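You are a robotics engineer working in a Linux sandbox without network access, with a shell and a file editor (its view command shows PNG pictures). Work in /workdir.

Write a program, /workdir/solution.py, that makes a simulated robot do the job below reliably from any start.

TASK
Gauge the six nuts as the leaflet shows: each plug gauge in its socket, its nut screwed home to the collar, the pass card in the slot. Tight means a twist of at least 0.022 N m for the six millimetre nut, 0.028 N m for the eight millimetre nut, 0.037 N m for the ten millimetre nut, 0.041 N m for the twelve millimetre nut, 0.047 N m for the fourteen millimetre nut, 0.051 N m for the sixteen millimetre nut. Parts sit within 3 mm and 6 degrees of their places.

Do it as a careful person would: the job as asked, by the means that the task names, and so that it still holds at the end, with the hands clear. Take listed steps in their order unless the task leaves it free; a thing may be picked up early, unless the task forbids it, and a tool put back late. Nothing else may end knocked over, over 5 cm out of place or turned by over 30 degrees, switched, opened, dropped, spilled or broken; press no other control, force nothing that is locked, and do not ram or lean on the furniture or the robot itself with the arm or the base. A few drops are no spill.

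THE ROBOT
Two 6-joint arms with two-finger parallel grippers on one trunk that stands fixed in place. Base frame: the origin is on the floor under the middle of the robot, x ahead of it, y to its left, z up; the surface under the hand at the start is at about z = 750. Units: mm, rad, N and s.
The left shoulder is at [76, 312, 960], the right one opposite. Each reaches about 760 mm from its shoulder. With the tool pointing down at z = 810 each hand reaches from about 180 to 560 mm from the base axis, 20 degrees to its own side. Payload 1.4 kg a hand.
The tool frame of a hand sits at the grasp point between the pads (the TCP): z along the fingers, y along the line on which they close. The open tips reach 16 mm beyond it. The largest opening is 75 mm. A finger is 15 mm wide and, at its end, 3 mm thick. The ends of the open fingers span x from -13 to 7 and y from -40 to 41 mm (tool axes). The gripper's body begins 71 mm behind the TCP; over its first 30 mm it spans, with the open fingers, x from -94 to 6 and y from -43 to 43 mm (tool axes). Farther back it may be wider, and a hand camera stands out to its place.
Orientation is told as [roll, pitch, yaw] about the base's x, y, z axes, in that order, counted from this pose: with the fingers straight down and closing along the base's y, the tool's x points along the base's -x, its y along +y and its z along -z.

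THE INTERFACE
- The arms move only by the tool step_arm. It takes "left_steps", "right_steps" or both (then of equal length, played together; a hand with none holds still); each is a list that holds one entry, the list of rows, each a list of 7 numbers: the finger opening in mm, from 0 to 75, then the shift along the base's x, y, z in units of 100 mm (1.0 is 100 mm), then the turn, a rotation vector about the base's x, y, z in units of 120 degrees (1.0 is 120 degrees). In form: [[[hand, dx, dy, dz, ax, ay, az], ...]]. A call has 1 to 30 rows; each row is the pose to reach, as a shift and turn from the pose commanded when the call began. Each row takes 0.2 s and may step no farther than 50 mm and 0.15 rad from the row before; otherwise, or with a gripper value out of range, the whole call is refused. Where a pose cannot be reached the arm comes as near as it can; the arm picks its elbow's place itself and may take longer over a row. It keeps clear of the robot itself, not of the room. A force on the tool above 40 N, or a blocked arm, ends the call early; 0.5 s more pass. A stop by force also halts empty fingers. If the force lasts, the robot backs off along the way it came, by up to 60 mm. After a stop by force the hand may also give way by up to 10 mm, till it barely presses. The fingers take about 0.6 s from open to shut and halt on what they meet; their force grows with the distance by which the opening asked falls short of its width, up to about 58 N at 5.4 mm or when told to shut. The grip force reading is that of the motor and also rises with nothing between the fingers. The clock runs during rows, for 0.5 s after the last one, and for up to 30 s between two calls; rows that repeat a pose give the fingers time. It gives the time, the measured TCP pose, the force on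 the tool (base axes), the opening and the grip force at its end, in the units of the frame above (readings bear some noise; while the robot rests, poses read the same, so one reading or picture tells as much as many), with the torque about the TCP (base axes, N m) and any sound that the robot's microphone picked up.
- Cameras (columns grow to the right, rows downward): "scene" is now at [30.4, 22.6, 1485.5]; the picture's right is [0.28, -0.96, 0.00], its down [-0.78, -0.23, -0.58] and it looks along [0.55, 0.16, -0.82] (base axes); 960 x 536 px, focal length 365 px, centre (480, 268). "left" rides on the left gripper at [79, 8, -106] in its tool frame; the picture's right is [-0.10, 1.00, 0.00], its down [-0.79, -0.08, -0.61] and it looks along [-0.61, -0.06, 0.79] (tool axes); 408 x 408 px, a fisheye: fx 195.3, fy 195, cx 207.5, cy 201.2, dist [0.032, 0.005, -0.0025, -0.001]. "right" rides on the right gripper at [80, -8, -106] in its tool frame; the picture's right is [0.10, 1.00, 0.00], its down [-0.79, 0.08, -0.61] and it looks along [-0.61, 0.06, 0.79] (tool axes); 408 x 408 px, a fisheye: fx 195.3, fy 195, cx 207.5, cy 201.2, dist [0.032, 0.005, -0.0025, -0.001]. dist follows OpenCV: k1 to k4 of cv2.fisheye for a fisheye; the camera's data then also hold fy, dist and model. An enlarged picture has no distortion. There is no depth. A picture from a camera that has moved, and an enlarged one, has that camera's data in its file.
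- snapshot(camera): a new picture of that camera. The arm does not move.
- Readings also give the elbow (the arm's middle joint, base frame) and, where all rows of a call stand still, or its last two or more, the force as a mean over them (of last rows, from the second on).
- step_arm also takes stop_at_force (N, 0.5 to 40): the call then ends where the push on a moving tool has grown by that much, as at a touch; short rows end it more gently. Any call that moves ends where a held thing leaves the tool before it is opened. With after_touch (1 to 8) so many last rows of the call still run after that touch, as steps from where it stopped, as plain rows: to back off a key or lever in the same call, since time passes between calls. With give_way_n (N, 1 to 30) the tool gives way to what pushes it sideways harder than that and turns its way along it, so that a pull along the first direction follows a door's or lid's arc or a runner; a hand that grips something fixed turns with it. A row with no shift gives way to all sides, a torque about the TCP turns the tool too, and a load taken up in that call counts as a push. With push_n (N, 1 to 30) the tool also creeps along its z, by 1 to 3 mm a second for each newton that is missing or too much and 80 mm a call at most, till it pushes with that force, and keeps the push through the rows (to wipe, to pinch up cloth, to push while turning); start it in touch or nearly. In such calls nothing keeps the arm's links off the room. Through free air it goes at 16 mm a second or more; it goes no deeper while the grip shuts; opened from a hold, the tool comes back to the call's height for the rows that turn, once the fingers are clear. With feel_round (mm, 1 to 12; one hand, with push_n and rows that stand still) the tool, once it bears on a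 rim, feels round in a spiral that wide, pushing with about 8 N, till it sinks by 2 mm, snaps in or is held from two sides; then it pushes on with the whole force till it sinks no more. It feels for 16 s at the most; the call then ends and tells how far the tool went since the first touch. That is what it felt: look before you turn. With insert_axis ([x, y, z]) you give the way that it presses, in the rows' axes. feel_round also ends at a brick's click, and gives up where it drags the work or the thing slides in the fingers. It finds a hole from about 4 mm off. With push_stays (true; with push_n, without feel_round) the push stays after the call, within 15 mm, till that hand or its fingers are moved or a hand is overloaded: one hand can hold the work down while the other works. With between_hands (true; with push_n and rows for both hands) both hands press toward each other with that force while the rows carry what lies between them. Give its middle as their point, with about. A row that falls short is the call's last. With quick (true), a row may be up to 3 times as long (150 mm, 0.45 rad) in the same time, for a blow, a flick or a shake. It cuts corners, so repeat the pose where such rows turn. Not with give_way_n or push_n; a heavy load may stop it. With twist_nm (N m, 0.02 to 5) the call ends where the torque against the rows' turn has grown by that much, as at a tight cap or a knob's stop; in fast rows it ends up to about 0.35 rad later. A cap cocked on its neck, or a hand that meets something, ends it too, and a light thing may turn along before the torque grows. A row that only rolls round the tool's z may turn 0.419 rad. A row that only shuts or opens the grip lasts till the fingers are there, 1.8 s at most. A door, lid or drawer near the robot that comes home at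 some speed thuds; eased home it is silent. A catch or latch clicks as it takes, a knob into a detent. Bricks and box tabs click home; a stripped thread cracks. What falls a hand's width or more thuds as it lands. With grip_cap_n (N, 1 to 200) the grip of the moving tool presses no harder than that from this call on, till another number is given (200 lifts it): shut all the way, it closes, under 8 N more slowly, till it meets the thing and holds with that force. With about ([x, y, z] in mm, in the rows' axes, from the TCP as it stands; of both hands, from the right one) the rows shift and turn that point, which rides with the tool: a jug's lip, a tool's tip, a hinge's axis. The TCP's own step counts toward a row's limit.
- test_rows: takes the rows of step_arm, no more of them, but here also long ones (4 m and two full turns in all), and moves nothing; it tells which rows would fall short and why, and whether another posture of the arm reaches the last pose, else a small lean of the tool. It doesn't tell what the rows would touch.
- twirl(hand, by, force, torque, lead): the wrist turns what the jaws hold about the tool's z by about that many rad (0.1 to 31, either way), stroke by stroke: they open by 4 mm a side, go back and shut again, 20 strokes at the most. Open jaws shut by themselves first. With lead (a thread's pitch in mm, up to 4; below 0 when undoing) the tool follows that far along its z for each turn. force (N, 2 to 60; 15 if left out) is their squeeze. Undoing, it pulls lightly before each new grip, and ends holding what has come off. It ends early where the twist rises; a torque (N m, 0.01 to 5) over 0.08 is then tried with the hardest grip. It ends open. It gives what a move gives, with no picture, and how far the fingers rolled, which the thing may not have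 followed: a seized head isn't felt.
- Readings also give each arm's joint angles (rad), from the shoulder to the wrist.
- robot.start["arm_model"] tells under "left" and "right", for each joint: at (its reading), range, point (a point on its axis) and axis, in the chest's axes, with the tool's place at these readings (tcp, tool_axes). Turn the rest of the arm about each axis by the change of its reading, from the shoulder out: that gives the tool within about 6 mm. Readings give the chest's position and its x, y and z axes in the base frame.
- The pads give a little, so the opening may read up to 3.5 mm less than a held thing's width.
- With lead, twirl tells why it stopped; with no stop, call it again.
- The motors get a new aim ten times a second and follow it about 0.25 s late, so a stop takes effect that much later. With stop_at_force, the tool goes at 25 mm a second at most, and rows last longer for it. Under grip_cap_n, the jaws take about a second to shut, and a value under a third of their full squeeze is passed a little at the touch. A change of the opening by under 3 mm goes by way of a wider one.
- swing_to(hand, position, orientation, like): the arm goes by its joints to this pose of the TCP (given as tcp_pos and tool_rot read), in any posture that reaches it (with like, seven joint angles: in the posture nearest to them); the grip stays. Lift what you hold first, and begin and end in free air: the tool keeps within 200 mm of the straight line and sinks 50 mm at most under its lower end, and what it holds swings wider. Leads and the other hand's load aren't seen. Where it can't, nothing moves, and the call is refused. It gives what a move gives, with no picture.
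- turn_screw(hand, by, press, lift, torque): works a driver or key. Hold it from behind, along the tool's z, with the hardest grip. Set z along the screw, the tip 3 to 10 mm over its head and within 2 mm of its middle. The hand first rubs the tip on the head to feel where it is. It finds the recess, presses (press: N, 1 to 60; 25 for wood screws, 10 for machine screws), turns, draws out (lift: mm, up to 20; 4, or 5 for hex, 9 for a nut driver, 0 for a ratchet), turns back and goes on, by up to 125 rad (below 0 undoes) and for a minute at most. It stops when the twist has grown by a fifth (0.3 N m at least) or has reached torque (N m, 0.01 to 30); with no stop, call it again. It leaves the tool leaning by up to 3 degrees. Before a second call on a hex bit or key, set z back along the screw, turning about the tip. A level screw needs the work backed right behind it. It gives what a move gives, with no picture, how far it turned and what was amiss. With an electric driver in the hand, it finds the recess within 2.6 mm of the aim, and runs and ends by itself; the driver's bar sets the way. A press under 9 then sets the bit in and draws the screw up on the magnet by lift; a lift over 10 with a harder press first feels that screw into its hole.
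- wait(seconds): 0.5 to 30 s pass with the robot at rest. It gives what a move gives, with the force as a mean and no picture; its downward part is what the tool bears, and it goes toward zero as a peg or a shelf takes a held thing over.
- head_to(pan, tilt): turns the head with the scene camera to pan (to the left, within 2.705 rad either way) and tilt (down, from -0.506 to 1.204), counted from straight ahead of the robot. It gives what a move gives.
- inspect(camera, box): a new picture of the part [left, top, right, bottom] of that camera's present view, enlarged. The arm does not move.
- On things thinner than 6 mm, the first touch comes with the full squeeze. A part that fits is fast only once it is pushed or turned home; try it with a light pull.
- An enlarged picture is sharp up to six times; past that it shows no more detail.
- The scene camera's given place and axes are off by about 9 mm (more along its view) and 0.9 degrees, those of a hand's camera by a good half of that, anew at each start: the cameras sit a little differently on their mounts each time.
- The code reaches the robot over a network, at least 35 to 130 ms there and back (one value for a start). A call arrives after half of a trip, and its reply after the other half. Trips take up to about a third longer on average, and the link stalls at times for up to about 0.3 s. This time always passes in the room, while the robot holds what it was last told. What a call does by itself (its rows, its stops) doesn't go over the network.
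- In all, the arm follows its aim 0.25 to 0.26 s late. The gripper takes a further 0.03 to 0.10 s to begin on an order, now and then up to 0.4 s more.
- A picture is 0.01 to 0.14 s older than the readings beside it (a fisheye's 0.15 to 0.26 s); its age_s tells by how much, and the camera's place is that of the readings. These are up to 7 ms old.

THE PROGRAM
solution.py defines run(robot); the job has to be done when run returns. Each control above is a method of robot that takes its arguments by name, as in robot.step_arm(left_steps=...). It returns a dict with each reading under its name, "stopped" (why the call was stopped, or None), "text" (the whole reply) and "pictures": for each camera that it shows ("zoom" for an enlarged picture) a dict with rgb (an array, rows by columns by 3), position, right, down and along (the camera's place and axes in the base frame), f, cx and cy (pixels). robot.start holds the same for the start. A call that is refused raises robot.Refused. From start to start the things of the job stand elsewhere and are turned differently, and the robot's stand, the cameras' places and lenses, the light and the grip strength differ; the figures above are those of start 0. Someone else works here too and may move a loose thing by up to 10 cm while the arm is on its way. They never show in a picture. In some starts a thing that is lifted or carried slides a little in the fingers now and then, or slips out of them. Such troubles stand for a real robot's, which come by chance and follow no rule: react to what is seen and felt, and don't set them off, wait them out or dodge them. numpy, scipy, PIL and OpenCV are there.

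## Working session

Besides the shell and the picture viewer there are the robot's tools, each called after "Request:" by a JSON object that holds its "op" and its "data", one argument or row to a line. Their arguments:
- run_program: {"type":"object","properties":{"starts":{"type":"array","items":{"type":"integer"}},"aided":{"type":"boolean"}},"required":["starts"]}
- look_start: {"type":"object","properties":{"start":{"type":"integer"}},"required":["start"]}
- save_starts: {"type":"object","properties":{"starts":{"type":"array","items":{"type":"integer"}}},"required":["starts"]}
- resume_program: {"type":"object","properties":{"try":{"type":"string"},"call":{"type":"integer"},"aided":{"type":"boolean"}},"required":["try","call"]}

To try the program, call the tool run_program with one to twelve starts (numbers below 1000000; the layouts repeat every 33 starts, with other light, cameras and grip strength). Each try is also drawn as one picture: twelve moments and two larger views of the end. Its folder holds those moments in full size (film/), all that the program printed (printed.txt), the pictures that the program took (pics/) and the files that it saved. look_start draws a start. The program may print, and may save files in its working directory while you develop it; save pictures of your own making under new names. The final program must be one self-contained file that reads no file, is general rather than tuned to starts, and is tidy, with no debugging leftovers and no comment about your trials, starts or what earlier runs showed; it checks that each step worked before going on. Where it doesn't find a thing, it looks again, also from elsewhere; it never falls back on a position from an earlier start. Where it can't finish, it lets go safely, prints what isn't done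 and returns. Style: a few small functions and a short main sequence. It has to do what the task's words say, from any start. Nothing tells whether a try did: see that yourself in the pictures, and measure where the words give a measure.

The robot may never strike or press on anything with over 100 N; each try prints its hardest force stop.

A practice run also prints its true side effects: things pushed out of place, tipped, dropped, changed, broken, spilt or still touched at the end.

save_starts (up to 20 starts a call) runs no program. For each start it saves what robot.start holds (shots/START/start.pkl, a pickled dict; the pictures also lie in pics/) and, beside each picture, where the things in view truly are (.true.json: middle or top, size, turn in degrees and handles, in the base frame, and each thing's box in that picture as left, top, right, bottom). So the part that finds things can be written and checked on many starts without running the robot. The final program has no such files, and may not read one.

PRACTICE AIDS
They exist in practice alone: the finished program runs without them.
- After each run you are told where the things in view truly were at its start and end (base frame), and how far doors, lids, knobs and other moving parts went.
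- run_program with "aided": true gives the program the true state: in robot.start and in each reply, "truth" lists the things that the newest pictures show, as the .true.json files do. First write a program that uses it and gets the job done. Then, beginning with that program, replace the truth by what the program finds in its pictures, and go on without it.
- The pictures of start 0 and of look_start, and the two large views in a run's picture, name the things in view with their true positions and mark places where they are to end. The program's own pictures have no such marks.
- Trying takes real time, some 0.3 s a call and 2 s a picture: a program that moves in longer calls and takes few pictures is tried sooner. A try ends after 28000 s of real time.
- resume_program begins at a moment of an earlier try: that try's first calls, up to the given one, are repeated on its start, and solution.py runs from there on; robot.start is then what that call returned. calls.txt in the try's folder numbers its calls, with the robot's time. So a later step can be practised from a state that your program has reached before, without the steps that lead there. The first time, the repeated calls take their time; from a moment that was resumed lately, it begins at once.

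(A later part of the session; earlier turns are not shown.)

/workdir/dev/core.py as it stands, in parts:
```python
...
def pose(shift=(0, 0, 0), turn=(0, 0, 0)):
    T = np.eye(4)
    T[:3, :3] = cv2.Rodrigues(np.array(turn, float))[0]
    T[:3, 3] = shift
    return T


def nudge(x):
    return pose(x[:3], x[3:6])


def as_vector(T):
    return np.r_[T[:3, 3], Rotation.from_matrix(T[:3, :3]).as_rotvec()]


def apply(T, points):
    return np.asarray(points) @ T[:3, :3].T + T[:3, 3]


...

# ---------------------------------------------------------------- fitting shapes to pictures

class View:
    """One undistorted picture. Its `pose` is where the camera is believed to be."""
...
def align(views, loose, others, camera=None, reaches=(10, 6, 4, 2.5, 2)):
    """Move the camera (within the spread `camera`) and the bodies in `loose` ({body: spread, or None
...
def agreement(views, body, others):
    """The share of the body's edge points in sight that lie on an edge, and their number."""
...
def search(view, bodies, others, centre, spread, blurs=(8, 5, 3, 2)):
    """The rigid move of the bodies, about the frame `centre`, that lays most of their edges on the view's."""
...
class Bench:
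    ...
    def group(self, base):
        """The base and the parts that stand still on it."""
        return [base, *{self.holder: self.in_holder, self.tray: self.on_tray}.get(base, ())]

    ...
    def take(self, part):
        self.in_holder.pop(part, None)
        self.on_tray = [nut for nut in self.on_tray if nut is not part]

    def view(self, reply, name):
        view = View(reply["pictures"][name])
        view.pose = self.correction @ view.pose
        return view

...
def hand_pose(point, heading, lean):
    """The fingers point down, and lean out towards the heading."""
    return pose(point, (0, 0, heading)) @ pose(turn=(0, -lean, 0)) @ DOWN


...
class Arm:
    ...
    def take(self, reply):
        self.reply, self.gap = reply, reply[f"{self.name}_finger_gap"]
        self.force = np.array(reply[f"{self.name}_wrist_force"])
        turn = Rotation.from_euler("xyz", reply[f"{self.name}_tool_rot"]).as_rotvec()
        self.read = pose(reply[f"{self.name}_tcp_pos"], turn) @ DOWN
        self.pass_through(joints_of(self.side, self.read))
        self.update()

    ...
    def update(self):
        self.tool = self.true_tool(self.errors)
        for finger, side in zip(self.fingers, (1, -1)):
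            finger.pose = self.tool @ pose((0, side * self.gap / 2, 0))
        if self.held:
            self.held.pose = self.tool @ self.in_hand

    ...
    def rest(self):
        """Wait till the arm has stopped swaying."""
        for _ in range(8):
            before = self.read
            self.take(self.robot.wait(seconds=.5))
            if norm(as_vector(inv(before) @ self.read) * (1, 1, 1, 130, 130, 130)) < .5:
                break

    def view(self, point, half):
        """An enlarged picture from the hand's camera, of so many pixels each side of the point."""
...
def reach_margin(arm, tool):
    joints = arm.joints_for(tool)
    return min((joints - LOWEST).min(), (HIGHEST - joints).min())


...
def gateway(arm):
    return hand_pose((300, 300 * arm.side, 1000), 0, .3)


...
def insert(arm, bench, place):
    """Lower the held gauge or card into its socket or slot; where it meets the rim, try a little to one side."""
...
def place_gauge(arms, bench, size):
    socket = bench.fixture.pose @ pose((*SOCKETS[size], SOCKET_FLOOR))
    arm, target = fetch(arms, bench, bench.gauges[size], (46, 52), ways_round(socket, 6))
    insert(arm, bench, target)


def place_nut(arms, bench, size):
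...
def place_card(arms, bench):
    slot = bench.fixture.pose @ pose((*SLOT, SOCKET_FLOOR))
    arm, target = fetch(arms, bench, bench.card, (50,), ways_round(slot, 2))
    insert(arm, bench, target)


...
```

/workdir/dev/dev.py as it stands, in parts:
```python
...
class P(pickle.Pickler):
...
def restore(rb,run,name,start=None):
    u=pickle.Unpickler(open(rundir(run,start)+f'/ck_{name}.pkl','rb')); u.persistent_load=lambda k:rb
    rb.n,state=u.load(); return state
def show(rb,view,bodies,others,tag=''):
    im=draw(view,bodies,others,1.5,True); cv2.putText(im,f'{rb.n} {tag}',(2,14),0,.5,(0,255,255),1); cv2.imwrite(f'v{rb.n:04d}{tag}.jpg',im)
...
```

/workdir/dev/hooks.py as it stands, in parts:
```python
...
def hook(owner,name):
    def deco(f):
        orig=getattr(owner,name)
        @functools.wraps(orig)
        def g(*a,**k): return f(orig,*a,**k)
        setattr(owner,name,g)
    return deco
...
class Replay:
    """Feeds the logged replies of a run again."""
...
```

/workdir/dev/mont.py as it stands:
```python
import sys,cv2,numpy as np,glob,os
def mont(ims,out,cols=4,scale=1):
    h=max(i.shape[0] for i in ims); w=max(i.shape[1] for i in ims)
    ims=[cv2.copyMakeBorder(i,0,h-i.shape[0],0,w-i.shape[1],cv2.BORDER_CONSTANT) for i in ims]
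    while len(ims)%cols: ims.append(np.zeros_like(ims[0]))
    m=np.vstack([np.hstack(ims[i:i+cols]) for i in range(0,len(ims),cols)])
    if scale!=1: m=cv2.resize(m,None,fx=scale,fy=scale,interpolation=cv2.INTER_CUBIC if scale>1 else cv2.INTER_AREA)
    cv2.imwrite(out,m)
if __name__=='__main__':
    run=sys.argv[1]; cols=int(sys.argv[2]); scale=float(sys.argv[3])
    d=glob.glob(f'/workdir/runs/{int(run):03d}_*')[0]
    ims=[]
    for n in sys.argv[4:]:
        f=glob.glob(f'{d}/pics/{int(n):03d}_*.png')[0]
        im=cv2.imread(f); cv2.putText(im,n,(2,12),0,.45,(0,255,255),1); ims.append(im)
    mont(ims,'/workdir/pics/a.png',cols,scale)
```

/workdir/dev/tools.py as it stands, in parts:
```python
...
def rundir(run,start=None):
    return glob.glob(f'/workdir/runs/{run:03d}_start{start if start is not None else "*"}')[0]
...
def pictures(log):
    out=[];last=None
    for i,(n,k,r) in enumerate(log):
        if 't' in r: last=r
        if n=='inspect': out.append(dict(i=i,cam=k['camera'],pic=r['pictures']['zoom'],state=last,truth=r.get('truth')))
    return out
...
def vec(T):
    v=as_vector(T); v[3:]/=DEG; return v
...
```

View /workdir/start0/pics/000_scene.png

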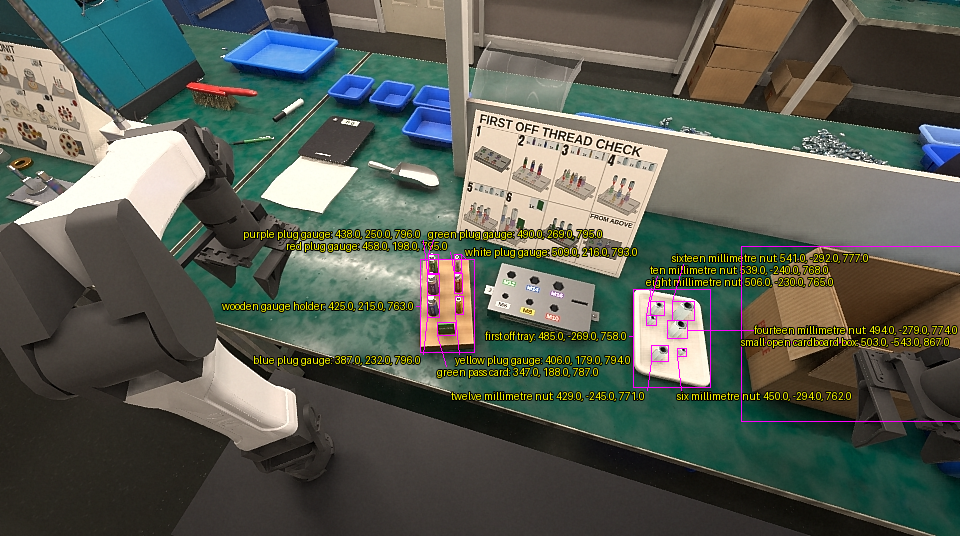

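```bash
cd /workdir/runs; head -50 017_start139/dbg.txt | cut -c1-200; echo ------; grep -n -A3 -B6 "out of reach\|robot's body" 017_start136/dbg.txt | head -50 | cut -c1-400
```

```text
18   sight l fixture [9.6 -0.5 -2.4 -0.7 -0.7 -0.1] q0.88
23   sight r fixture [4.1 4.8 2.0 1.9 1.5 -2.5] q0.94
24 PLAN M16 gauge right lean 36 merit 12 t 43.8
30   sight FAILED the holder is not where it was
30 Trying again: the holder is not where it was
30 TROUBLE None
30        white plug gauge [479.0, 129.0, 793.0] -87.0 0
30        yellow plug gauge [369.0, 123.0, 794.0] -87.0 0
30        red plug gauge [424.0, 126.0, 795.0] -87.0 0
30        green plug gauge [476.0, 185.0, 795.0] -87.0 0
30        blue plug gauge [366.0, 179.0, 796.0] -87.0 0
30        purple plug gauge [421.0, 182.0, 796.0] -87.0 0
30        green pass card [315.0, 148.0, 787.0] -87.0 0
30        six millimetre nut [375.0, -290.0, 762.0] 27.0 0
30        eight millimetre nut [479.0, -262.0, 765.0] -92.0 0
30        ten millimetre nut [511.0, -256.0, 768.0] -95.0 0
30        twelve millimetre nut [415.0, -233.0, 771.0] -69.0 0
30        fourteen millimetre nut [412.0, -291.0, 774.0] -94.0 0
30        sixteen millimetre nut [506.0, -308.0, 777.0] -95.0 0
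30        wooden gauge holder [397.0, 153.0, 763.0] -87.0 0
30        leaflet [711.0, 15.0, 883.0] -92.0 0
32   grip (40.9,) gap 41.0 [-0.0 -0.2 -1.5 -0.1 0.0 -0.0]
33   rise 0 [0.2 -0.3 -1.9 -0.2 0.0 -0.1] gap 41.0
38 PLAN M16 gauge right lean 36 merit 12 t 68.3
44   sight FAILED the holder is not where it was
44 Trying again: the holder is not where it was
44 TROUBLE None
44        white plug gauge [479.0, 129.0, 793.0] -87.0 0
44        yellow plug gauge [369.0, 123.0, 794.0] -87.0 0
44        red plug gauge [424.0, 126.0, 795.0] -87.0 0
44        green plug gauge [476.0, 185.0, 795.0] -87.0 0
44        blue plug gauge [366.0, 179.0, 796.0] -87.0 0
44        purple plug gauge [421.0, 182.0, 796.0] -87.0 0
44        green pass card [315.0, 148.0, 787.0] -87.0 0
44        six millimetre nut [375.0, -290.0, 762.0] 27.0 0
44        eight millimetre nut [479.0, -262.0, 765.0] -92.0 0
44        ten millimetre nut [511.0, -256.0, 768.0] -95.0 0
44        twelve millimetre nut [415.0, -233.0, 771.0] -69.0 0
44        fourteen millimetre nut [412.0, -291.0, 774.0] -94.0 0
44        sixteen millimetre nut [506.0, -308.0, 777.0] -95.0 0
44        wooden gauge holder [397.0, 153.0, 763.0] -87.0 0
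44        leaflet [711.0, 15.0, 883.0] -92.0 0
46   grip (41.1,) gap 41.1 [0.4 0.9 1.8 0.2 -0.1 0.1]
47   rise 0 [-0.1 0.1 1.5 0.0 0.0 0.1] gap 41.1
52 PLAN M16 gauge right lean 36 merit 12 t 96.2
57   sight FAILED the holder is not where it was
57 Trying again: the holder is not where it was
57 TROUBLE None
57        white plug gauge [479.0, 129.0, 793.0] -87.0 0
57        yellow plug gauge [369.0, 123.0, 794.0] -87.0 0
------
210-485     refit M16 nut q0.77 [0.1 -0.0 0.4 0.0 -0.0 0.6] at [478.8 -115.9 860.8] true [476.0, -120.0, 860.0] yaw -59.0 tilt 0
211-485   THREAD_LEFT 11.66
212-488   rise 25 [1.0 0.4 -0.1 0.1 -0.1 -0.2] gap 33.8
213-488 PLAN M6 nut right lean 36 merit 9 t 538.5
214-492   sight r tray [0.1 0.4 0.3 -0.0 0.3 0.0] q1.00
215-492     refit M6 nut q0.70 [0.2 0.0 0.0 0.0 0.0 -0.3] at [315.8 -363.6 762.0] true [311.0, -367.0, 762.0] yaw -121.0 tilt 0
216:493   TEXT None ["right hand out of reach, approached as far as the arm can: row 6 (row 6: the arm would meet the robot's body; short by 4.0 mm and 0.0 rad)"]
217:493 Trying again: the right arm fell short (out of reach)
218-493 TROUBLE None
219-493        white plug gauge [416.0, -10.0, 795.0] -91.0 0
220-493        yellow plug gauge [416.0, -65.0, 795.0] -89.0 0
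--
234-493        leaflet [668.0, -125.0, 883.0] -96.0 0
235-495   grip (30.1,) gap 30.1 [-0.1 -0.2 -0.2 -0.0 -0.0 -0.0]
236-500   rise 40 [-0.7 -0.3 -0.7 -0.0 -0.2 -0.0] gap 30.1
237-504 PLAN M6 nut right lean 36 merit 9 t 559.6
238-508   sight r tray [-0.5 -0.0 -0.1 -0.0 0.1 -0.0] q1.00
239-508     refit M6 nut q0.76 [0.0 -0.0 0.0 0.0 0.0 -0.8] at [315.7 -363.7 762.0] true [311.0, -367.0, 762.0] yaw -121.0 tilt 0
240:509   TEXT None ["right hand out of reach, approached as far as the arm can: row 6 (row 6: the arm would meet the robot's body; short by 5.0 mm and 0.0 rad)"]
241:509 Trying again: the right arm fell short (out of reach)
242-509 TROUBLE None
243-509        white plug gauge [416.0, -10.0, 795.0] -91.0 0
244-509        yellow plug gauge [416.0, -65.0, 795.0] -89.0 0
--
258-509        leaflet [668.0, -125.0, 883.0] -96.0 0
259-511   grip (30.1,) gap 30.1 [-0.4 -0.1 -0.8 -0.0 -0.0 0.1]
260-516   rise 40 [0.1 -0.1 -0.5 0.1 0.1 0.0] gap 30.1
261-520 PLAN M6 nut right lean 36 merit 9 t 583.3
262-524   sight r tray [0.1 0.1 -0.0 0.0 0.0 -0.0] q0.99
263-524     refit M6 nut q0.73 [-0.0 -0.0 0.0 0.0 0.0 -0.1] at [315.7 -363.7 762.0] true [311.0, -367.0, 762.0] yaw -121.0 tilt 0
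264:525   TEXT None ["right hand out of reach, approached as far as the arm can: row 6 (row 6: the arm would meet the robot's body; short by 4.0 mm and 0.0 rad)"]
265:525 Trying again: the right arm fell short (out of reach)
266-525 TROUBLE None
267-525        white plug gauge [416.0, -10.0, 795.0] -91.0 0
268-525        yellow plug gauge [416.0, -65.0, 795.0] -89.0 0
--
282-525        leaflet [668.0, -125.0, 883.0] -96.0 0
283-527   grip (30.1,) gap 30.1 [-0.7 0.4 -0.7 0.1 0.0 -0.1]
284-532   rise 40 [-0.9 0.6 -0.7 0.0 0.1 0.1] gap 30.1
285-536 PLAN M6 nut right lean 36 merit 9 t 607.3
286-540   sight r tray [-0.0 0.1 -0.0 0.0 0.0 -0.0] q1.00
287-540     refit M6 nut q0.71 [-0.0 -0.0 0.0 0.0 0.0 -0.8] at [315.7 -363.6 762.0] true [311.0, -367.0, 762.0] yaw -121.0 tilt 0
288:541   TEXT None ["right hand out of reach, approached as far as the arm can: row 6 (row 6: the arm would meet the robot's body; short by 4.0 mm and 0.0 rad)"]
289:541 Trying again: the right arm fell short (out of reach)
290-541 PLAN M8 nut right lean 20 merit 11 t 619.1
291-545   sight r tray [-0.2 -0.8 -0.6 0.1 -0.3 0.1] q0.99
292-545     refit M8 nut q0.73 [-0.2 0.0 0.0 0.0 0.0 0.7] at [400.2 -322.0 765.0] true [396.0, -326.0, 765.0] yaw -99.0 tilt 0
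```

```bash
mkdir -p /tmp/w; cd /tmp/w; cat > t139.py <<'E'
import sys; sys.path.insert(0,'/workdir/dev')
from hooks import *
PICS[0]=True
rb=RB[0]=Replay(17,139); bench,arms=restore(rb,17,'setup',139)
@hook(core.Arm,'learn')
def _(o,arm,seen,limit):
    print('seen',vec(inv(arm.tool)@seen), 'joints',arm.joints, np.sqrt(np.diag(arm.doubt))[:12]); r=o(arm,seen,limit); print(r); return r
@hook(core,'agreement')
def _(o,views,body,others):
    r=o(views,body,others); print('agree',body.name,r)
    if body.name=='holder':
        for i,v in enumerate(views): show(rb,v,[t for t in bench.things if t.pose is not None]+arms[1].fingers,others,'ab'[i])
    return r
try: core.place_gauge(arms,bench,16)
except Trouble as e: print(e)
E
rm -f v*.jpg; python3 t139.py; python3 - <<'E'
import sys,glob,cv2; sys.path.insert(0,'/workdir/dev')
from mont import mont
fs=sorted(glob.glob('/tmp/w/v*.jpg')); print(fs); mont([cv2.imread(f) for f in fs],'/workdir/pics/a.png',2,.8)
E
```

```text
agree holder (np.float64(0.5333333333333333), 210)
agree holder (np.float64(0.9759615384615384), 208)
seen [ 5.99 -1.01  2.52  0.47  0.39 -0.48] joints [ 0.97  1.03  0.6   0.89 -0.2  -0.37] [0.01 0.01 0.02 0.02 0.01 0.01 0.01 0.01 0.01 0.01 0.01 0.01]
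True
agree M16 gauge (np.float64(0.9191919191919192), 198)
['/tmp/w/v0030a.jpg', '/tmp/w/v0030b.jpg']Traceback (most recent call last):
  File "/tmp/w/t139.py", line 14, in <module>
    try: core.place_gauge(arms,bench,16)
         ~~~~~~~~~~~~~~~~^^^^^^^^^^^^^^^
  File "/workdir/dev/core.py", line 1149, in place_gauge
    arm, target = fetch(arms, bench, bench.gauges[size], (46, 52), ways_round(socket, 6))
                  ~~~~~^^^^^^^^^^^^^^^^^^^^^^^^^^^^^^^^^^^^^^^^^^^^^^^^^^^^^^^^^^^^^^^^^^
  File "/workdir/dev/core.py", line 1142, in fetch
    arm, _, target = reach_for(arms, bench, part, heights, targets, **room)
                     ~~~~~~~~~^^^^^^^^^^^^^^^^^^^^^^^^^^^^^^^^^^^^^^^^^^^^^
  File "/workdir/dev/core.py", line 1132, in reach_for
    approach(arm, bench, part, grip, source)
    ~~~~~~~~^^^^^^^^^^^^^^^^^^^^^^^^^^^^^^^^
  File "/workdir/dev/core.py", line 938, in approach
    arm.settle(up(height) @ part.pose @ grip, 2)
    ~~~~~~~~~~^^^^^^^^^^^^^^^^^^^^^^^^^^^^^^^^^^
  File "/workdir/dev/hooks.py", line 23, in g
    def g(*a,**k): return f(orig,*a,**k)
                          ~^^^^^^^^^^^^^
  File "/workdir/dev/hooks.py", line 42, in _
    n=RB[0].n; r=o(arm,goal,within,*a,**k); say('  settle',RB[0].n-n,miss(arm,goal),'trim',f1(arm.trim*1e3)); return r
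                 ~^^^^^^^^^^^^^^^^^^^^^^^^
  File "/workdir/dev/core.py", line 722, in settle
    self.go(goal)
    ~~~~~~~^^^^^^
  File "/workdir/dev/core.py", line 695, in go
    self.follow(path[1:] + path[-1:], opening)
    ~~~~~~~~~~~^^^^^^^^^^^^^^^^^^^^^^^^^^^^^^^
  File "/workdir/dev/core.py", line 681, in follow
    reply = self.robot.step_arm(**{f"{self.name}_steps": [rows]}, **options)
  File "/workdir/dev/hooks.py", line 75, in f
    assert name==n,(s.n,name,n)
           ^^^^^^^
AssertionError: (36, 'snapshot', 'step_arm')
```

View /workdir/pics/a.png

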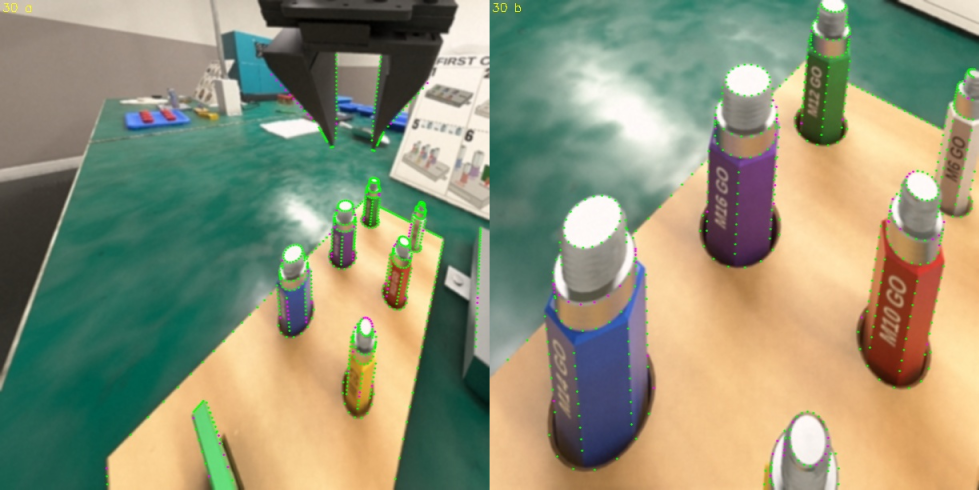

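```bash
cd /workdir/runs; grep -v "^[0-9]*        " 017_start139/dbg.txt | head -60 | cut -c1-200; grep -v "^[0-9]*        " 018_start139/dbg.txt | grep -B3 -A3 "FAILED" | cut -c1-200
```

```text
18   sight l fixture [9.6 -0.5 -2.4 -0.7 -0.7 -0.1] q0.88
23   sight r fixture [4.1 4.8 2.0 1.9 1.5 -2.5] q0.94
24 PLAN M16 gauge right lean 36 merit 12 t 43.8
30   sight FAILED the holder is not where it was
30 Trying again: the holder is not where it was
30 TROUBLE None
32   grip (40.9,) gap 41.0 [-0.0 -0.2 -1.5 -0.1 0.0 -0.0]
33   rise 0 [0.2 -0.3 -1.9 -0.2 0.0 -0.1] gap 41.0
38 PLAN M16 gauge right lean 36 merit 12 t 68.3
44   sight FAILED the holder is not where it was
44 Trying again: the holder is not where it was
44 TROUBLE None
46   grip (41.1,) gap 41.1 [0.4 0.9 1.8 0.2 -0.1 0.1]
47   rise 0 [-0.1 0.1 1.5 0.0 0.0 0.1] gap 41.1
52 PLAN M16 gauge right lean 36 merit 12 t 96.2
57   sight FAILED the holder is not where it was
57 Trying again: the holder is not where it was
57 TROUBLE None
59   grip (40.9,) gap 41.0 [0.0 0.1 -1.8 0.0 0.0 0.0]
60   rise 0 [-0.0 -0.0 -0.1 -0.0 0.0 0.0] gap 41.0
65 PLAN M16 gauge right lean 36 merit 12 t 122.9
70   sight FAILED the holder is not where it was
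70 Trying again: the holder is not where it was
70 PLAN M14 gauge left lean 24 merit 14 t 30.0
76   sight l holder [-1.1 -1.4 -3.3 0.1 -0.2 -0.0] q1.00
76     refit M14 gauge q0.86 [-0.1 0.1 0.0 0.0 0.2 0.3] at [357.2 185.9 796.0] true [366.0, 179.0, 796.0] yaw -87.0 tilt 0
78   settle 2 [-0.4 -0.2 0.4 -0.2 -0.2 0.1] trim [-1.5 5.9 2.2 -4.8 0.9 -0.8]
81   sight l holder [0.1 0.2 -0.5 0.0 0.0 0.0] q0.99
81     refit M14 gauge q0.92 [-0.0 0.1 0.0 0.0 0.1 0.9] at [357.3 186.0 796.0] true [366.0, 179.0, 796.0] yaw -87.0 tilt 0
83   settle 1 [-0.4 0.1 -0.1 0.1 -0.2 -0.0] trim [-2.2 4.8 4.0 -5.9 6.5 3.1]
84   grip (0, 60) gap 18.4 [-0.7 0.1 -1.2 -0.0 -0.1 -0.1]
88   rise 35 [-1.9 0.9 -1.4 0.2 0.3 0.1] gap 18.4
92     refit M14 gauge q0.93 [0.1 0.3 -0.2 -0.1 -0.9 0.0] at [519.7 -5.0 937.6] true [526.0, -14.0, 938.0] yaw -90.0 tilt 8
92   sight l fixture [1.0 -0.1 0.4 -0.1 0.1 0.2] q0.93
94   settle 2 [-0.5 0.3 -0.5 0.2 0.2 0.1] trim [2.9 2.5 -9.8 -0.3 -3.6 -0.2]
97     refit M14 gauge q0.96 [-0.3 0.0 0.1 -0.1 -0.1 0.0] at [519.2 -6.1 835.8] true [526.0, -15.0, 836.0] yaw -90.0 tilt 1
97   sight l fixture [-0.7 0.1 0.1 -0.1 -0.1 -0.0] q0.95
102   settle 5 [-0.4 -0.3 -0.4 -0.3 0.1 0.0] trim [2.6 -19.6 9.2 -13.4 -1.1 1.7]
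115   lower 13 [0.2 0.1 -0.1 0.2 0.1 0.1] lag [-0.0 1.3 -2.9]
117   grip (29,) gap 29.4 [-0.8 0.4 0.7 0.2 0.4 -0.0]
121   rise 30 [-0.0 -0.2 1.2 0.1 0.1 -0.1] gap 29.4
124   sight l fixture [-0.2 1.0 -0.1 -0.0 -0.2 -0.1] q0.95
124     refit M14 gauge q0.86 [-0.1 0.0 0.0 0.0 -0.5 -0.0] at [518.9 -6.1 797.0] true [526.0, -15.0, 797.0] yaw -90.0 tilt 0
124 PLAN M12 gauge left lean 20 merit 13 t 201.9
128   sight l holder [0.9 0.3 -0.6 0.3 0.6 -0.3] q0.96
128     refit M12 gauge q0.83 [0.0 0.2 0.0 0.0 0.1 0.3] at [466.9 192.7 795.4] true [476.0, 185.0, 795.0] yaw -87.0 tilt 0
129   settle 1 [0.2 -0.7 1.5 -0.4 -0.4 -0.1] trim [-1.2 -0.3 6.1 -6.9 2.5 1.1]
132   sight l holder [-0.8 0.6 0.2 0.0 0.1 -0.1] q0.95
132     refit M12 gauge q0.93 [-0.2 -0.1 0.0 -0.0 0.0 -0.0] at [466.8 192.6 795.4] true [476.0, 185.0, 795.0] yaw -87.0 tilt 0
135   settle 2 [-0.4 0.6 -0.1 0.2 0.3 -0.0] trim [0.7 6.8 -2.3 -3.5 0.2 -3.7]
136   grip (0, 60) gap 16.3 [0.1 -0.0 -0.3 -0.0 0.0 0.1]
140   rise 35 [-0.2 0.4 -0.0 0.1 -0.0 -0.0] gap 16.3
144     refit M12 gauge q0.93 [0.3 -0.1 0.4 -0.3 -1.1 0.0] at [518.1 47.8 938.2] true [526.0, 39.0, 938.0] yaw -149.0 tilt 6
144   sight l fixture [0.7 -2.7 0.7 -0.3 -0.2 0.2] q0.90
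147   settle 3 [0.5 -0.4 -0.4 0.1 -0.1 -0.3] trim [0.9 7.6 -13.1 2.0 -2.0 -5.0]
150     refit M12 gauge q0.89 [-0.1 0.1 -0.1 -0.2 -0.1 0.0] at [519.7 48.4 834.9] true [527.0, 40.0, 835.0] yaw -150.0 tilt 1
150   sight l fixture [-0.3 0.2 0.1 -0.1 -0.0 0.0] q0.87
152   settle 2 [-0.1 0.4 -0.5 0.1 0.1 -0.2] trim [-0.0 4.9 -15.5 3.8 -1.6 -2.0]
165   lower 13 [0.8 -0.3 -0.1 -0.0 -0.1 0.2] lag [1.4 -0.0 -3.6]
167   grip (27,) gap 27.4 [1.0 -0.5 1.4 -0.1 -0.1 -0.0]
692   sight r holder [-1.4 -0.5 3.3 -0.7 4.3 -0.1] q0.70
692     refit pass card q0.89 [1.0 0.2 0.0 0.5 1.7 1.0] at [306.9 156.9 787.0] true [315.0, 148.0, 787.0] yaw -87.0 tilt 0
694   settle 2 [-0.0 0.1 1.0 0.2 -0.2 -0.1] trim [-0.8 3.8 -0.1 -0.2 1.4 1.9]
697   sight FAILED the holder is not where it was
697 TROUBLE Trouble('the holder is not where it was')
699   grip (23.9,) gap 24.0 [0.4 0.3 -0.2 0.1 -0.1 -0.0]
704   rise 40 [-1.3 -1.0 -1.1 -0.2 0.1 0.0] gap 24.0
```

```bash
cd /tmp/w; cat /workdir/runs/017_start139/ck.txt; echo; grep -l test_rows /workdir/runs/*/calls.txt | head; grep -rn "test_rows" /workdir/dev/*.py | head -5; cat > coll.py <<'E'
import sys; sys.path.insert(0,'/workdir/dev')
from hooks import *
PICS[0]=False
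os.makedirs('/tmp/w/sights',exist_ok=True)
class Stop(Exception): pass
cnt=[0]
@hook(core,'sight')
def _(o,arm,bench,base,point):
    rb=RB[0]; n0=rb.n
    state=copy.deepcopy((arm,bench,base,point),{id(rb):rb})
    try: V=o(arm,bench,base,point); ok=True
    except Trouble: ok=False
    if R.random()<.3 or not ok:
        a,b,_,_=state; b.wide=None; a.lens.image=None; a.reply={k:v for k,v in a.reply.items() if k!='pictures'}
        with open(f'/tmp/w/sights/{st}_{n0:04d}.pkl','wb') as f: P(f).dump((state,[rb.log[i] for i in range(n0+1,rb.n+1)],arm.tool if ok else None))
    if not ok: raise Stop
    return V
R=np.random.default_rng(0)
for st in map(int,sys.argv[1:]):
    rb=RB[0]=Replay(17,st)
    names=[c.split()[0] for c in open(rundir(17,st)+'/ck.txt').read().split(';') if c.strip()]
    for a,b in zip(names,names[1:]):
        bench,arms=restore(rb,17,a,st)
        try:
            if b[0]=='g': core.place_gauge(arms,bench,int(b[1:]))
            elif b[0]=='n': core.place_nut(arms,bench,int(b[1:]))
            else: core.place_card(arms,bench)
        except (Stop,AssertionError,Trouble,IndexError) as e: print(st,b,repr(e)[:50])
E
(python3 coll.py 132 133 134 135 136 137 > c1.txt 2>&1 &); timeout 570 python3 coll.py 139 138 140 141 142 143 > c2.txt 2>&1; tail -3 c1.txt c2.txt; ls sights | wc -l; du -sh sights
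```

```text
setup 24; g16 70; g14 124; g12 174; g10 222; g8 275; g6 323; n12 358; n14 411; n6 470; n8 524; n10 554; card 609; 
211
19G	sightstail: option used in invalid context -- 3
```

```bash
cd /tmp/w; pkill -f coll.py; rm -rf sights; df -h /tmp /workdir | cat; sed -i 's/return .robot. if isinstance(o,Log) else None/return "robot" if type(o).__name__ in ("Log","Replay") else None/' /workdir/dev/dev.py; sed -i 's/R.random()<.3/R.random()<.4/' coll.py; (python3 coll.py 132 133 134 135 136 137 > c1.txt 2>&1 &); timeout 570 python3 coll.py 139 138 140 141 142 143 > c2.txt 2>&1; sleep 10; cat c1.txt c2.txt | tail -n 30; ls sights | wc -l; du -sh sights
```

```text
Filesystem      Size  Used Avail Use% Mounted on
/dev/vda        252G  8.3G   73G  11% /
/dev/vda        252G  8.3G   73G  11% /
138 n8 Trouble('the M8 nut is not where it was')
138 n10 Trouble('the M10 nut is not where it was')
140 n12 AssertionError((407, 'wait', 'step_arm'))
140 n14 Trouble('the M14 nut is not where it was')
140 n16 AssertionError((532, 'wait', 'step_arm'))
140 n6 AssertionError((585, 'wait', 'step_arm'))
140 n8 Trouble('the M8 nut is not where it was')
140 n10 Stop()
141 g6 AssertionError((320, 'wait', 'step_arm'))
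141 n12 AssertionError((420, 'step_arm', 'wait'))
141 n14 AssertionError((482, 'wait', 'step_arm'))
141 n16 AssertionError((526, 'step_arm', 'wait'))
141 n6 AssertionError((553, 'wait', 'step_arm'))
141 n8 Trouble('the M8 nut is not where it was')
141 n10 AssertionError((749, 'wait', 'step_arm'))
142 g8 AssertionError((264, 'wait', 'step_arm'))
142 n12 AssertionError((402, 'wait', 'step_arm'))
142 n14 AssertionError((434, 'wait', 'step_arm'))
142 n16 Trouble('the M16 nut is not where it was')
142 n6 Trouble('the M6 nut is not where it was')
142 n8 AssertionError((625, 'wait', 'step_arm'))
142 n10 Stop()
142 card AssertionError((701, 'wait', 'step_arm'))
143 g6 AssertionError((306, 'wait', 'step_arm'))
143 n12 AssertionError((421, 'wait', 'step_arm'))
143 n14 AssertionError((472, 'wait', 'step_arm'))
143 n16 AssertionError((528, 'wait', 'step_arm'))
143 n6 AssertionError((577, 'wait', 'step_arm'))
143 n8 AssertionError((633, 'wait', 'step_arm'))
143 n10 Stop()
283
335M	sights
```

```bash
cd /tmp/w; cat > bs.py <<'E'
import sys; sys.path.insert(0,'/workdir/dev')
from dev import *
class Feed:
    def __init__(s,log): s.log=list(log)
    def __getattr__(s,n):
        if n.startswith('__'): raise AttributeError
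        return lambda **k: s.log.pop(0)[2]
def load(f):
    u=pickle.Unpickler(open(f,'rb')); fd=Feed([]); u.persistent_load=lambda k:fd
    (arm,bench,base,point),log,ref=u.load(); fd.log=list(log)
    arm.rest(); views=[arm.view(point-(0,0,45),105),arm.view(point,60)]
    anchors=[t for t in bench.group(base) if t.pose is not None]
    return arm,bench,base,views,anchors,bench.things+arm.fingers
def see_from(views,tool):
    for v in views: v.pose=tool@v.on_hand
def refine(views,base,anchors,others,tool):
    see_from(views,tool)
    align(views[:1],dict.fromkeys(anchors),others,(6,6,6,.04,.04,.04),(10,6,4))
    see_from(views,views[0].pose@inv(views[0].on_hand))
    align(views,dict.fromkeys(anchors),others,(3,3,3,.02,.02,.02),(5,3,2))
    return agreement(views,base,others)[0],views[0].pose@inv(views[0].on_hand)
def old(views,base,anchors,others,tool):
    r=refine(views,base,anchors,others,tool)
    if r[0]>.85: return r
    see_from(views,tool)
    return max(r,refine(views,base,anchors,others,inv(search(views[0],anchors,others,views[0].pose,(8,8,8,.04,.04,.04)))@tool),key=lambda t:t[0])
if __name__=='__main__':
    out={}
    for f in sorted(glob.glob('sights/*.pkl')):
        arm,bench,base,views,anchors,others=load(f); t0=time.time()
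        r=old(views,base,anchors,others,arm.tool)
        for k in range(3):
            if r[0]<.85: r=max(r,old(views,base,anchors,others,arm.tool),key=lambda t:t[0])
        out[f]=r
        if r[0]<.85: print(f,base.name,'%.2f'%r[0],vec(inv(arm.tool)@r[1]),views[0].size,views[0].focal,'%.1f'%(time.time()-t0))
    pickle.dump(out,open('ref.pkl','wb'))
    for b in ('fixture','holder','tray'): pass
    print(np.percentile([r[0] for r in out.values()],[0,5,10,25,50,75]))
E
time python3 bs.py
```

```text
sights/132_0030.pkl holder 0.81 [ 0.56 -0.61 -0.69 -0.04 -0.    0.  ] [408 408] 223.1 2.4
sights/132_0134.pkl holder 0.76 [ 0.03  0.51 -0.58  0.03  0.06 -0.03] [408 408] 231.2 2.1
sights/132_0151.pkl fixture 0.83 [-0.79 -0.46  0.2  -0.15  0.03  0.16] [408 408] 244.1 1.5
sights/132_0277.pkl holder 0.84 [-0.56 -0.49 -1.08  0.24  0.04 -0.01] [408 408] 214.7 1.6
sights/134_0309.pkl holder 0.82 [ 1.08  0.55 -1.14  0.17 -0.24 -0.08] [408 408] 224.8 1.7
sights/134_0710.pkl fixture 0.00 [-0.  0. -0.  0. -0. -0.] [408 408] 136.3 0.5
sights/135_0168.pkl fixture 0.80 [-0.82  0.67 -0.16 -0.11 -0.02  0.08] [408 408] 243.1 1.5
sights/135_0342.pkl fixture 0.85 [ 0.01  0.86  0.66  0.   -0.16 -0.14] [408 408] 246.1 1.5
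sights/136_0179.pkl holder 0.81 [-0.02  0.2  -0.28  0.17  0.1  -0.14] [408 408] 221.6 2.1
sights/137_0132.pkl holder 0.76 [-0.14  0.67 -0.16  0.26 -0.02  0.01] [408 408] 224.1 2.1
sights/137_0153.pkl fixture 0.85 [-0.42  0.23  0.06 -0.2  -0.09  0.13] [408 408] 233.7 1.4
sights/137_0689.pkl fixture 0.54 [ 0.36 -0.87  0.45  0.41 -0.02  0.21] [408 408] 136.1 0.7
sights/138_0158.pkl fixture 0.79 [ 0.97 -0.31  0.42 -0.43 -0.33  0.56] [408 408] 133.8 1.4
sights/138_0192.pkl fixture 0.80 [-0.57 -0.5   0.34  0.36  0.15  0.15] [408 408] 228.7 1.4
sights/138_0743.pkl fixture 0.67 [ -3.2    1.52 -21.23   2.04  -1.48  -2.26] [408 408] 134.9 0.6
sights/140_0138.pkl holder 0.80 [-1.98 -0.53  0.84  0.1  -0.09  0.14] [408 408] 217.7 2.1
sights/140_0154.pkl fixture 0.83 [-0.75  0.86  0.03 -0.21 -0.08  0.02] [408 408] 232.3 1.5
sights/140_0696.pkl fixture 0.00 [-0. -0.  0. -0. -0. -0.] [408 408] 138.4 0.6
sights/141_0305.pkl holder 0.84 [ 0.28  0.33 -0.65  0.2  -0.03  0.03] [408 408] 228.8 1.8
sights/143_0144.pkl holder 0.79 [-0.25  0.03 -0.18  0.11  0.05 -0.05] [408 408] 229.9 2.3
sights/143_0299.pkl holder 0.84 [-0.1   0.84 -1.13  0.19  0.31 -0.04] [408 408] 214.6 2.0
[0.   0.83 0.87 0.91 0.96 0.99]
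real	0m54.159s
user	0m53.114s
sys	0m1.171s
```

```bash
cd /tmp/w; cat > bs2.py <<'E'
from bs import *
ref=pickle.load(open('ref.pkl','rb'))
def multi(views,base,anchors,others,tool,tries=4,spread=(8,8,8,.04,.04,.04),blurs=(8,5,3,2),centre='cam'):
    T=[refine(views,base,anchors,others,tool)]
    for k in range(tries):
        best=max(T,key=lambda t:t[0])
        if best[0]>.9 or k and sum(norm(as_vector(inv(t[1])@best[1])*(1,1,1,100,100,100))<1.5 for t in T)>1: break
        see_from(views,tool)
        c=views[0].pose if centre=='cam' else pose(apply(base.pose,(0,0,30))) if centre=='base' else tool
        T.append(refine(views,base,anchors,others,inv(search(views[0],anchors,others,c,spread,blurs))@tool))
    return max(T,key=lambda t:t[0])
algs={'old':old,'multi':multi,
 'small':lambda *a:multi(*a,spread=(6,6,6,.02,.02,.02),blurs=(6,4,3,2)),
 'tool':lambda *a:multi(*a,spread=(6,6,6,.025,.025,.025),blurs=(6,4,3,2),centre='tool')}
R=np.random.default_rng(3); part=int(sys.argv[1]); res={k:[] for k in algs}
for i,(f,(q,good)) in enumerate(ref.items()):
    d=R.normal(size=6)*(5,5,5,.02,.02,.02)
    if q<.75 or i%2!=part: continue
    arm,bench,base,views,anchors,others=load(f)
    tool=good@nudge(d); arm.true_tool=lambda e:tool; arm.update()
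    for k,a in algs.items():
        t0=time.time(); r=a(views,base,anchors,others,tool); e=vec(inv(good)@r[1]); bad=norm(e[:3])>1.5 or norm(e[3:])>.8
        res[k].append((bad,time.time()-t0))
        if bad: print(f,base.name,k,'q %.2f/%.2f'%(r[0],q),vec(nudge(d)).round(1),e.round(1))
for k,v in res.items(): print(k,len(v),np.sum(v,0))
E
(python3 bs2.py 0 > b0.txt &) ; python3 bs2.py 1 > b1.txt; sleep 15; cat b0.txt b1.txt
```

```text
sights/133_0472.pkl tray old q 0.85/1.00 [ 0.5 -6.2  3.1  0.8 -1.3 -0.8] [  0.1 -10.   -0.6  -6.    0.3  -1.7]
sights/134_0539.pkl fixture old q 0.79/1.00 [  1.2  10.1 -10.2   0.8   1.1  -0.4] [ -0.1  10.3 -10.4   0.8   0.7  -0.6]
sights/134_0539.pkl fixture multi q 0.79/1.00 [  1.2  10.1 -10.2   0.8   1.1  -0.4] [ -0.1  10.3 -10.4   0.8   0.7  -0.6]
sights/134_0539.pkl fixture small q 0.79/1.00 [  1.2  10.1 -10.2   0.8   1.1  -0.4] [ -0.1  10.3 -10.4   0.8   0.7  -0.6]
sights/134_0539.pkl fixture tool q 0.79/1.00 [  1.2  10.1 -10.2   0.8   1.1  -0.4] [ -0.1  10.3 -10.4   0.8   0.7  -0.6]
sights/135_0027.pkl holder multi q 0.56/0.99 [-5.4  3.9 -7.8 -0.2  0.2 -1.4] [-7.  -0.2 -0.4 -0.2  3.1  0. ]
sights/136_0318.pkl tray old q 0.95/1.00 [-6.2 -4.2  5.3  0.2  0.  -0.5] [-1.7 -0.1  0.3 -0.1  0.4  0. ]
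sights/136_0318.pkl tray multi q 0.95/1.00 [-6.2 -4.2  5.3  0.2  0.  -0.5] [-1.7 -0.1  0.3 -0.1  0.4  0. ]
sights/136_0318.pkl tray small q 0.95/1.00 [-6.2 -4.2  5.3  0.2  0.  -0.5] [-1.7 -0.1  0.3 -0.1  0.4  0. ]
sights/136_0318.pkl tray tool q 0.95/1.00 [-6.2 -4.2  5.3  0.2  0.  -0.5] [-1.7 -0.1  0.3 -0.1  0.4  0. ]
old 144 [ 3.   40.95]
multi 144 [ 3.   51.91]
small 144 [ 2.  49.9]
tool 144 [ 2.   49.03]
```

```bash
cd /tmp/w; sleep 20; cat b0.txt; echo; cat b1.txt; ps aux | grep bs2 | head -3; ls sights | grep ^139
```

```text
sights/132_0332.pkl tray old q 0.94/1.00 [-8.2  0.3 -4.8  0.9 -2.3 -1. ] [-2.1  0.6  1.   0.5  0.8 -0.4]
sights/132_0332.pkl tray multi q 0.94/1.00 [-8.2  0.3 -4.8  0.9 -2.3 -1. ] [-2.1  0.6  1.   0.5  0.8 -0.4]
sights/132_0332.pkl tray small q 0.94/1.00 [-8.2  0.3 -4.8  0.9 -2.3 -1. ] [-2.1  0.6  1.   0.5  0.8 -0.4]
sights/132_0332.pkl tray tool q 0.94/1.00 [-8.2  0.3 -4.8  0.9 -2.3 -1. ] [-2.1  0.6  1.   0.5  0.8 -0.4]
sights/132_0488.pkl fixture old q 0.91/0.96 [ 1.1 12.8  7.5  1.7 -2.3 -0.4] [ 9.3 17.1  1.6  2.4 -3.6  1. ]
sights/132_0488.pkl fixture multi q 0.91/0.96 [ 1.1 12.8  7.5  1.7 -2.3 -0.4] [ 9.3 17.1  1.6  2.4 -3.6  1. ]
sights/132_0488.pkl fixture small q 0.91/0.96 [ 1.1 12.8  7.5  1.7 -2.3 -0.4] [ 9.3 17.1  1.6  2.4 -3.6  1. ]
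sights/132_0488.pkl fixture tool q 0.91/0.96 [ 1.1 12.8  7.5  1.7 -2.3 -0.4] [ 9.3 17.1  1.6  2.4 -3.6  1. ]
sights/132_0543.pkl tray old q 0.94/1.00 [-1.  -4.1  7.5  0.8 -0.3 -0.5] [  1.3 -12.5  -8.5  -2.7   0.2   1.1]
sights/132_0543.pkl tray multi q 0.94/1.00 [-1.  -4.1  7.5  0.8 -0.3 -0.5] [  1.3 -12.5  -8.5  -2.7   0.2   1.1]
sights/132_0543.pkl tray small q 0.94/1.00 [-1.  -4.1  7.5  0.8 -0.3 -0.5] [  1.3 -12.5  -8.5  -2.7   0.2   1.1]
sights/132_0543.pkl tray tool q 0.94/1.00 [-1.  -4.1  7.5  0.8 -0.3 -0.5] [  1.3 -12.5  -8.5  -2.7   0.2   1.1]
sights/134_0309.pkl holder multi q 0.78/0.82 [-5.9  3.3  1.3  0.9 -0.7  2. ] [-0.8 -0.1  1.3 -0.1  0.2 -0. ]
sights/138_0689.pkl fixture old q 0.87/0.86 [ 2.4  2.2 -3.  -0.5  0.8  0. ] [-5.6 -1.1  3.3 -0.5  1.5 -0.6]
sights/138_0689.pkl fixture multi q 0.87/0.86 [ 2.4  2.2 -3.  -0.5  0.8  0. ] [-5.6 -1.1  3.3 -0.5  1.5 -0.6]
sights/138_0689.pkl fixture small q 0.88/0.86 [ 2.4  2.2 -3.  -0.5  0.8  0. ] [-1.5 -0.4 -0.2  0.   0.4 -0.1]
sights/138_0689.pkl fixture tool q 0.88/0.86 [ 2.4  2.2 -3.  -0.5  0.8  0. ] [-1.7 -0.5 -0.3  0.1  0.5 -0.2]
sights/142_0677.pkl holder old q 0.52/0.85 [ 4.7 -5.2 -7.7  1.9  1.5  0.1] [ -0.5  -9.4 -31.2  -1.2   2.3  -0. ]
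sights/143_0299.pkl holder old q 0.81/0.84 [ 1.   0.2 -2.5 -0.  -1.8 -1.1] [-0.7 -0.   1.6 -0.   0.1  0. ]
sights/143_0299.pkl holder multi q 0.81/0.84 [ 1.   0.2 -2.5 -0.  -1.8 -1.1] [-0.7 -0.   1.6 -0.   0.1  0. ]
sights/143_0299.pkl holder tool q 0.81/0.84 [ 1.   0.2 -2.5 -0.  -1.8 -1.1] [-0.7 -0.   1.6 -0.   0.1  0. ]
old 141 [ 6.  43.4]
multi 141 [ 6.   60.66]
small 141 [ 4.   59.29]
tool 141 [ 5.   57.21]

sights/133_0472.pkl tray old q 0.85/1.00 [ 0.5 -6.2  3.1  0.8 -1.3 -0.8] [  0.1 -10.   -0.6  -6.    0.3  -1.7]
sights/134_0539.pkl fixture old q 0.79/1.00 [  1.2  10.1 -10.2   0.8   1.1  -0.4] [ -0.1  10.3 -10.4   0.8   0.7  -0.6]
sights/134_0539.pkl fixture multi q 0.79/1.00 [  1.2  10.1 -10.2   0.8   1.1  -0.4] [ -0.1  10.3 -10.4   0.8   0.7  -0.6]
sights/134_0539.pkl fixture small q 0.79/1.00 [  1.2  10.1 -10.2   0.8   1.1  -0.4] [ -0.1  10.3 -10.4   0.8   0.7  -0.6]
sights/134_0539.pkl fixture tool q 0.79/1.00 [  1.2  10.1 -10.2   0.8   1.1  -0.4] [ -0.1  10.3 -10.4   0.8   0.7  -0.6]
sights/135_0027.pkl holder multi q 0.56/0.99 [-5.4  3.9 -7.8 -0.2  0.2 -1.4] [-7.  -0.2 -0.4 -0.2  3.1  0. ]
sights/136_0318.pkl tray old q 0.95/1.00 [-6.2 -4.2  5.3  0.2  0.  -0.5] [-1.7 -0.1  0.3 -0.1  0.4  0. ]
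sights/136_0318.pkl tray multi q 0.95/1.00 [-6.2 -4.2  5.3  0.2  0.  -0.5] [-1.7 -0.1  0.3 -0.1  0.4  0. ]
sights/136_0318.pkl tray small q 0.95/1.00 [-6.2 -4.2  5.3  0.2  0.  -0.5] [-1.7 -0.1  0.3 -0.1  0.4  0. ]
sights/136_0318.pkl tray tool q 0.95/1.00 [-6.2 -4.2  5.3  0.2  0.  -0.5] [-1.7 -0.1  0.3 -0.1  0.4  0. ]
old 144 [ 3.   40.95]
multi 144 [ 3.   51.91]
small 144 [ 2.  49.9]
tool 144 [ 2.   49.03]
agent     5581  0.0  0.0   4320  2616 ?        S    22:05   0:00 grep bs2
139_0073.pkl
139_0078.pkl
139_0089.pkl
139_0175.pkl
139_0191.pkl
139_0219.pkl
139_0240.pkl
139_0272.pkl
139_0276.pkl
139_0320.pkl
139_0379.pkl
139_0397.pkl
139_0412.pkl
139_0456.pkl
139_0471.pkl
139_0485.pkl
139_0491.pkl
139_0518.pkl
139_0530.pkl
139_0572.pkl
139_0606.pkl
```

```bash
cd /tmp/w; sed -i 's/^R=np.random/if __name__!="__main__": raise SystemExit\nR=np.random/' bs2.py; python3 - <<'E'
import re
s=open('/tmp/w/bs2.py').read(); open('/tmp/w/algs.py','w').write(s[:s.index('if __name__')])
E
cat > t139.py <<'E'
from algs import *
from hooks import Replay
rb=Replay(17,139); bench,arms=restore(rb,17,'setup',139); arm=arms[1]
P_=pictures(rb.log)
for n in (30,44,57,70):
    last=[r for (nm,k,r) in rb.log[:n+1] if 't' in r][-1]; arm.take(last)
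    views=[]
    for i in (n-1,n):
        v=View(rb.log[i][2]['pictures']['zoom']); v.on_hand=arm.mount@inv(arm.read)@v.pose; views.append(v)
    base=bench.holder; anchors=bench.group(base); others=bench.things+arm.fingers
    for k,a in algs.items():
        rs=[a(views,base,anchors,others,arm.tool) for _ in range(6)]
        print(n,k,np.array([r[0] for r in rs]),vec(inv(arm.tool)@rs[0][1]))
E
python3 t139.py
```

```text
Traceback (most recent call last):
  File "/tmp/w/t139.py", line 6, in <module>
    last=[r for (nm,k,r) in rb.log[:n+1] if 't' in r][-1]; arm.take(last)
                                                           ~~~~~~~~^^^^^^
  File "/workdir/dev/hooks.py", line 23, in g
    def g(*a,**k): return f(orig,*a,**k)
                          ~^^^^^^^^^^^^^
  File "/workdir/dev/hooks.py", line 49, in _
    L=[l for l in reply['text'].split('\n') if not l.startswith(('t:','left_','right_','chest','head','left joints','right joints'))] if reply is not RB[0].start else []
                                                                                                                                                      ^^^^^^^^^^^
AttributeError: 'NoneType' object has no attribute 'start'
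```

```bash
cd /tmp/w; sed -i 's/from hooks import Replay/from hooks import Replay,RB/; s/^rb=Replay/rb=RB[0]=Replay/' t139.py; python3 t139.py
```

```text
30 old [0.98 0.98 0.98 0.98 0.98 0.98] [ 5.99 -1.    2.52  0.48  0.39 -0.48]
30 multi [0.98 0.98 0.98 0.98 0.98 0.98] [ 5.99 -1.    2.52  0.48  0.39 -0.48]
30 small [0.98 0.98 0.98 0.98 0.98 0.98] [ 5.99 -1.    2.52  0.48  0.39 -0.48]
30 tool [0.98 0.98 0.98 0.98 0.98 0.98] [ 5.99 -1.    2.52  0.48  0.4  -0.48]
44 old [0.5  0.99 0.99 0.5  0.5  0.5 ] [-2.65 -2.21  3.66  0.08  4.08 -0.22]
44 multi [0.99 0.99 0.99 0.99 0.99 0.99] [ 5.79 -1.26  2.74  0.51  0.4  -0.46]
44 small [0.99 1.   0.99 0.99 0.99 0.99] [ 5.79 -1.25  2.74  0.51  0.4  -0.46]
44 tool [1.   1.   0.99 0.99 0.99 0.99] [ 5.79 -1.25  2.75  0.51  0.41 -0.46]
57 old [0.48 0.99 0.48 0.48 0.48 0.99] [-2.67 -2.38  3.78  0.18  4.06 -0.22]
57 multi [0.99 0.99 0.99 0.99 0.99 0.48] [ 5.59 -1.63  2.89  0.52  0.41 -0.42]
57 small [0.99 0.99 0.99 0.99 0.99 0.99] [ 5.59 -1.63  2.89  0.52  0.41 -0.42]
57 tool [0.99 0.99 0.99 0.99 0.99 0.99] [ 5.59 -1.63  2.89  0.52  0.41 -0.42]
70 old [0.99 0.99 0.99 0.49 0.99 0.49] [ 5.59 -1.54  2.76  0.55  0.41 -0.45]
70 multi [0.99 0.99 0.99 0.99 0.49 0.99] [ 5.59 -1.54  2.76  0.55  0.41 -0.45]
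70 small [0.99 0.99 0.99 0.99 0.99 0.99] [ 5.59 -1.53  2.76  0.55  0.41 -0.45]
70 tool [0.99 0.99 0.99 0.99 0.99 0.99] [ 5.59 -1.52  2.76  0.55  0.41 -0.45]
```

```bash
cd /workdir; cat > solution.py <<'E'
import sys; sys.path.insert(0,'/workdir/dev')
from hooks import *
@session
def run(rb):
    arm=Arm(rb,'right')
    def rows(tools): return [[30,*(t-arm.aim)[:3,3]/100,*as_vector(t@inv(arm.aim))[3:]/(120*DEG)] for t in tools]
    T=lambda x,z,lean,h=-.25,y=-365: hand_pose((x,y,z),h,lean*DEG)
    for tools in ([T(400,900,36),T(400,770,36)],[T(400,900,36),T(315,900,36),T(315,810,36),T(315,770,36),T(400,900,36),T(900,900,36)]):
        t0=time.time(); r=rb.test_rows(right_steps=[rows(tools)]); print({k:v for k,v in r.items() if k!='pictures'},time.time()-t0)
    R=np.random.default_rng(0); U=R.uniform; out=[]
    for i in range(700):
        while True:
            p=(U(230,420),U(-480,100),U(765,950)); t=hand_pose(p,np.arctan2(p[1]+300,p[0]-60)+U(-1.6,1.6),U(-.4,1.2))
            if reach_margin(arm,t)>.02: break
        r=rb.test_rows(right_steps=[rows([gateway(arm),t])]); out.append((t,r['text']))
    pickle.dump((out,arm.camera),open('tr.pkl','wb'))
E
```

```text
(no output)
```

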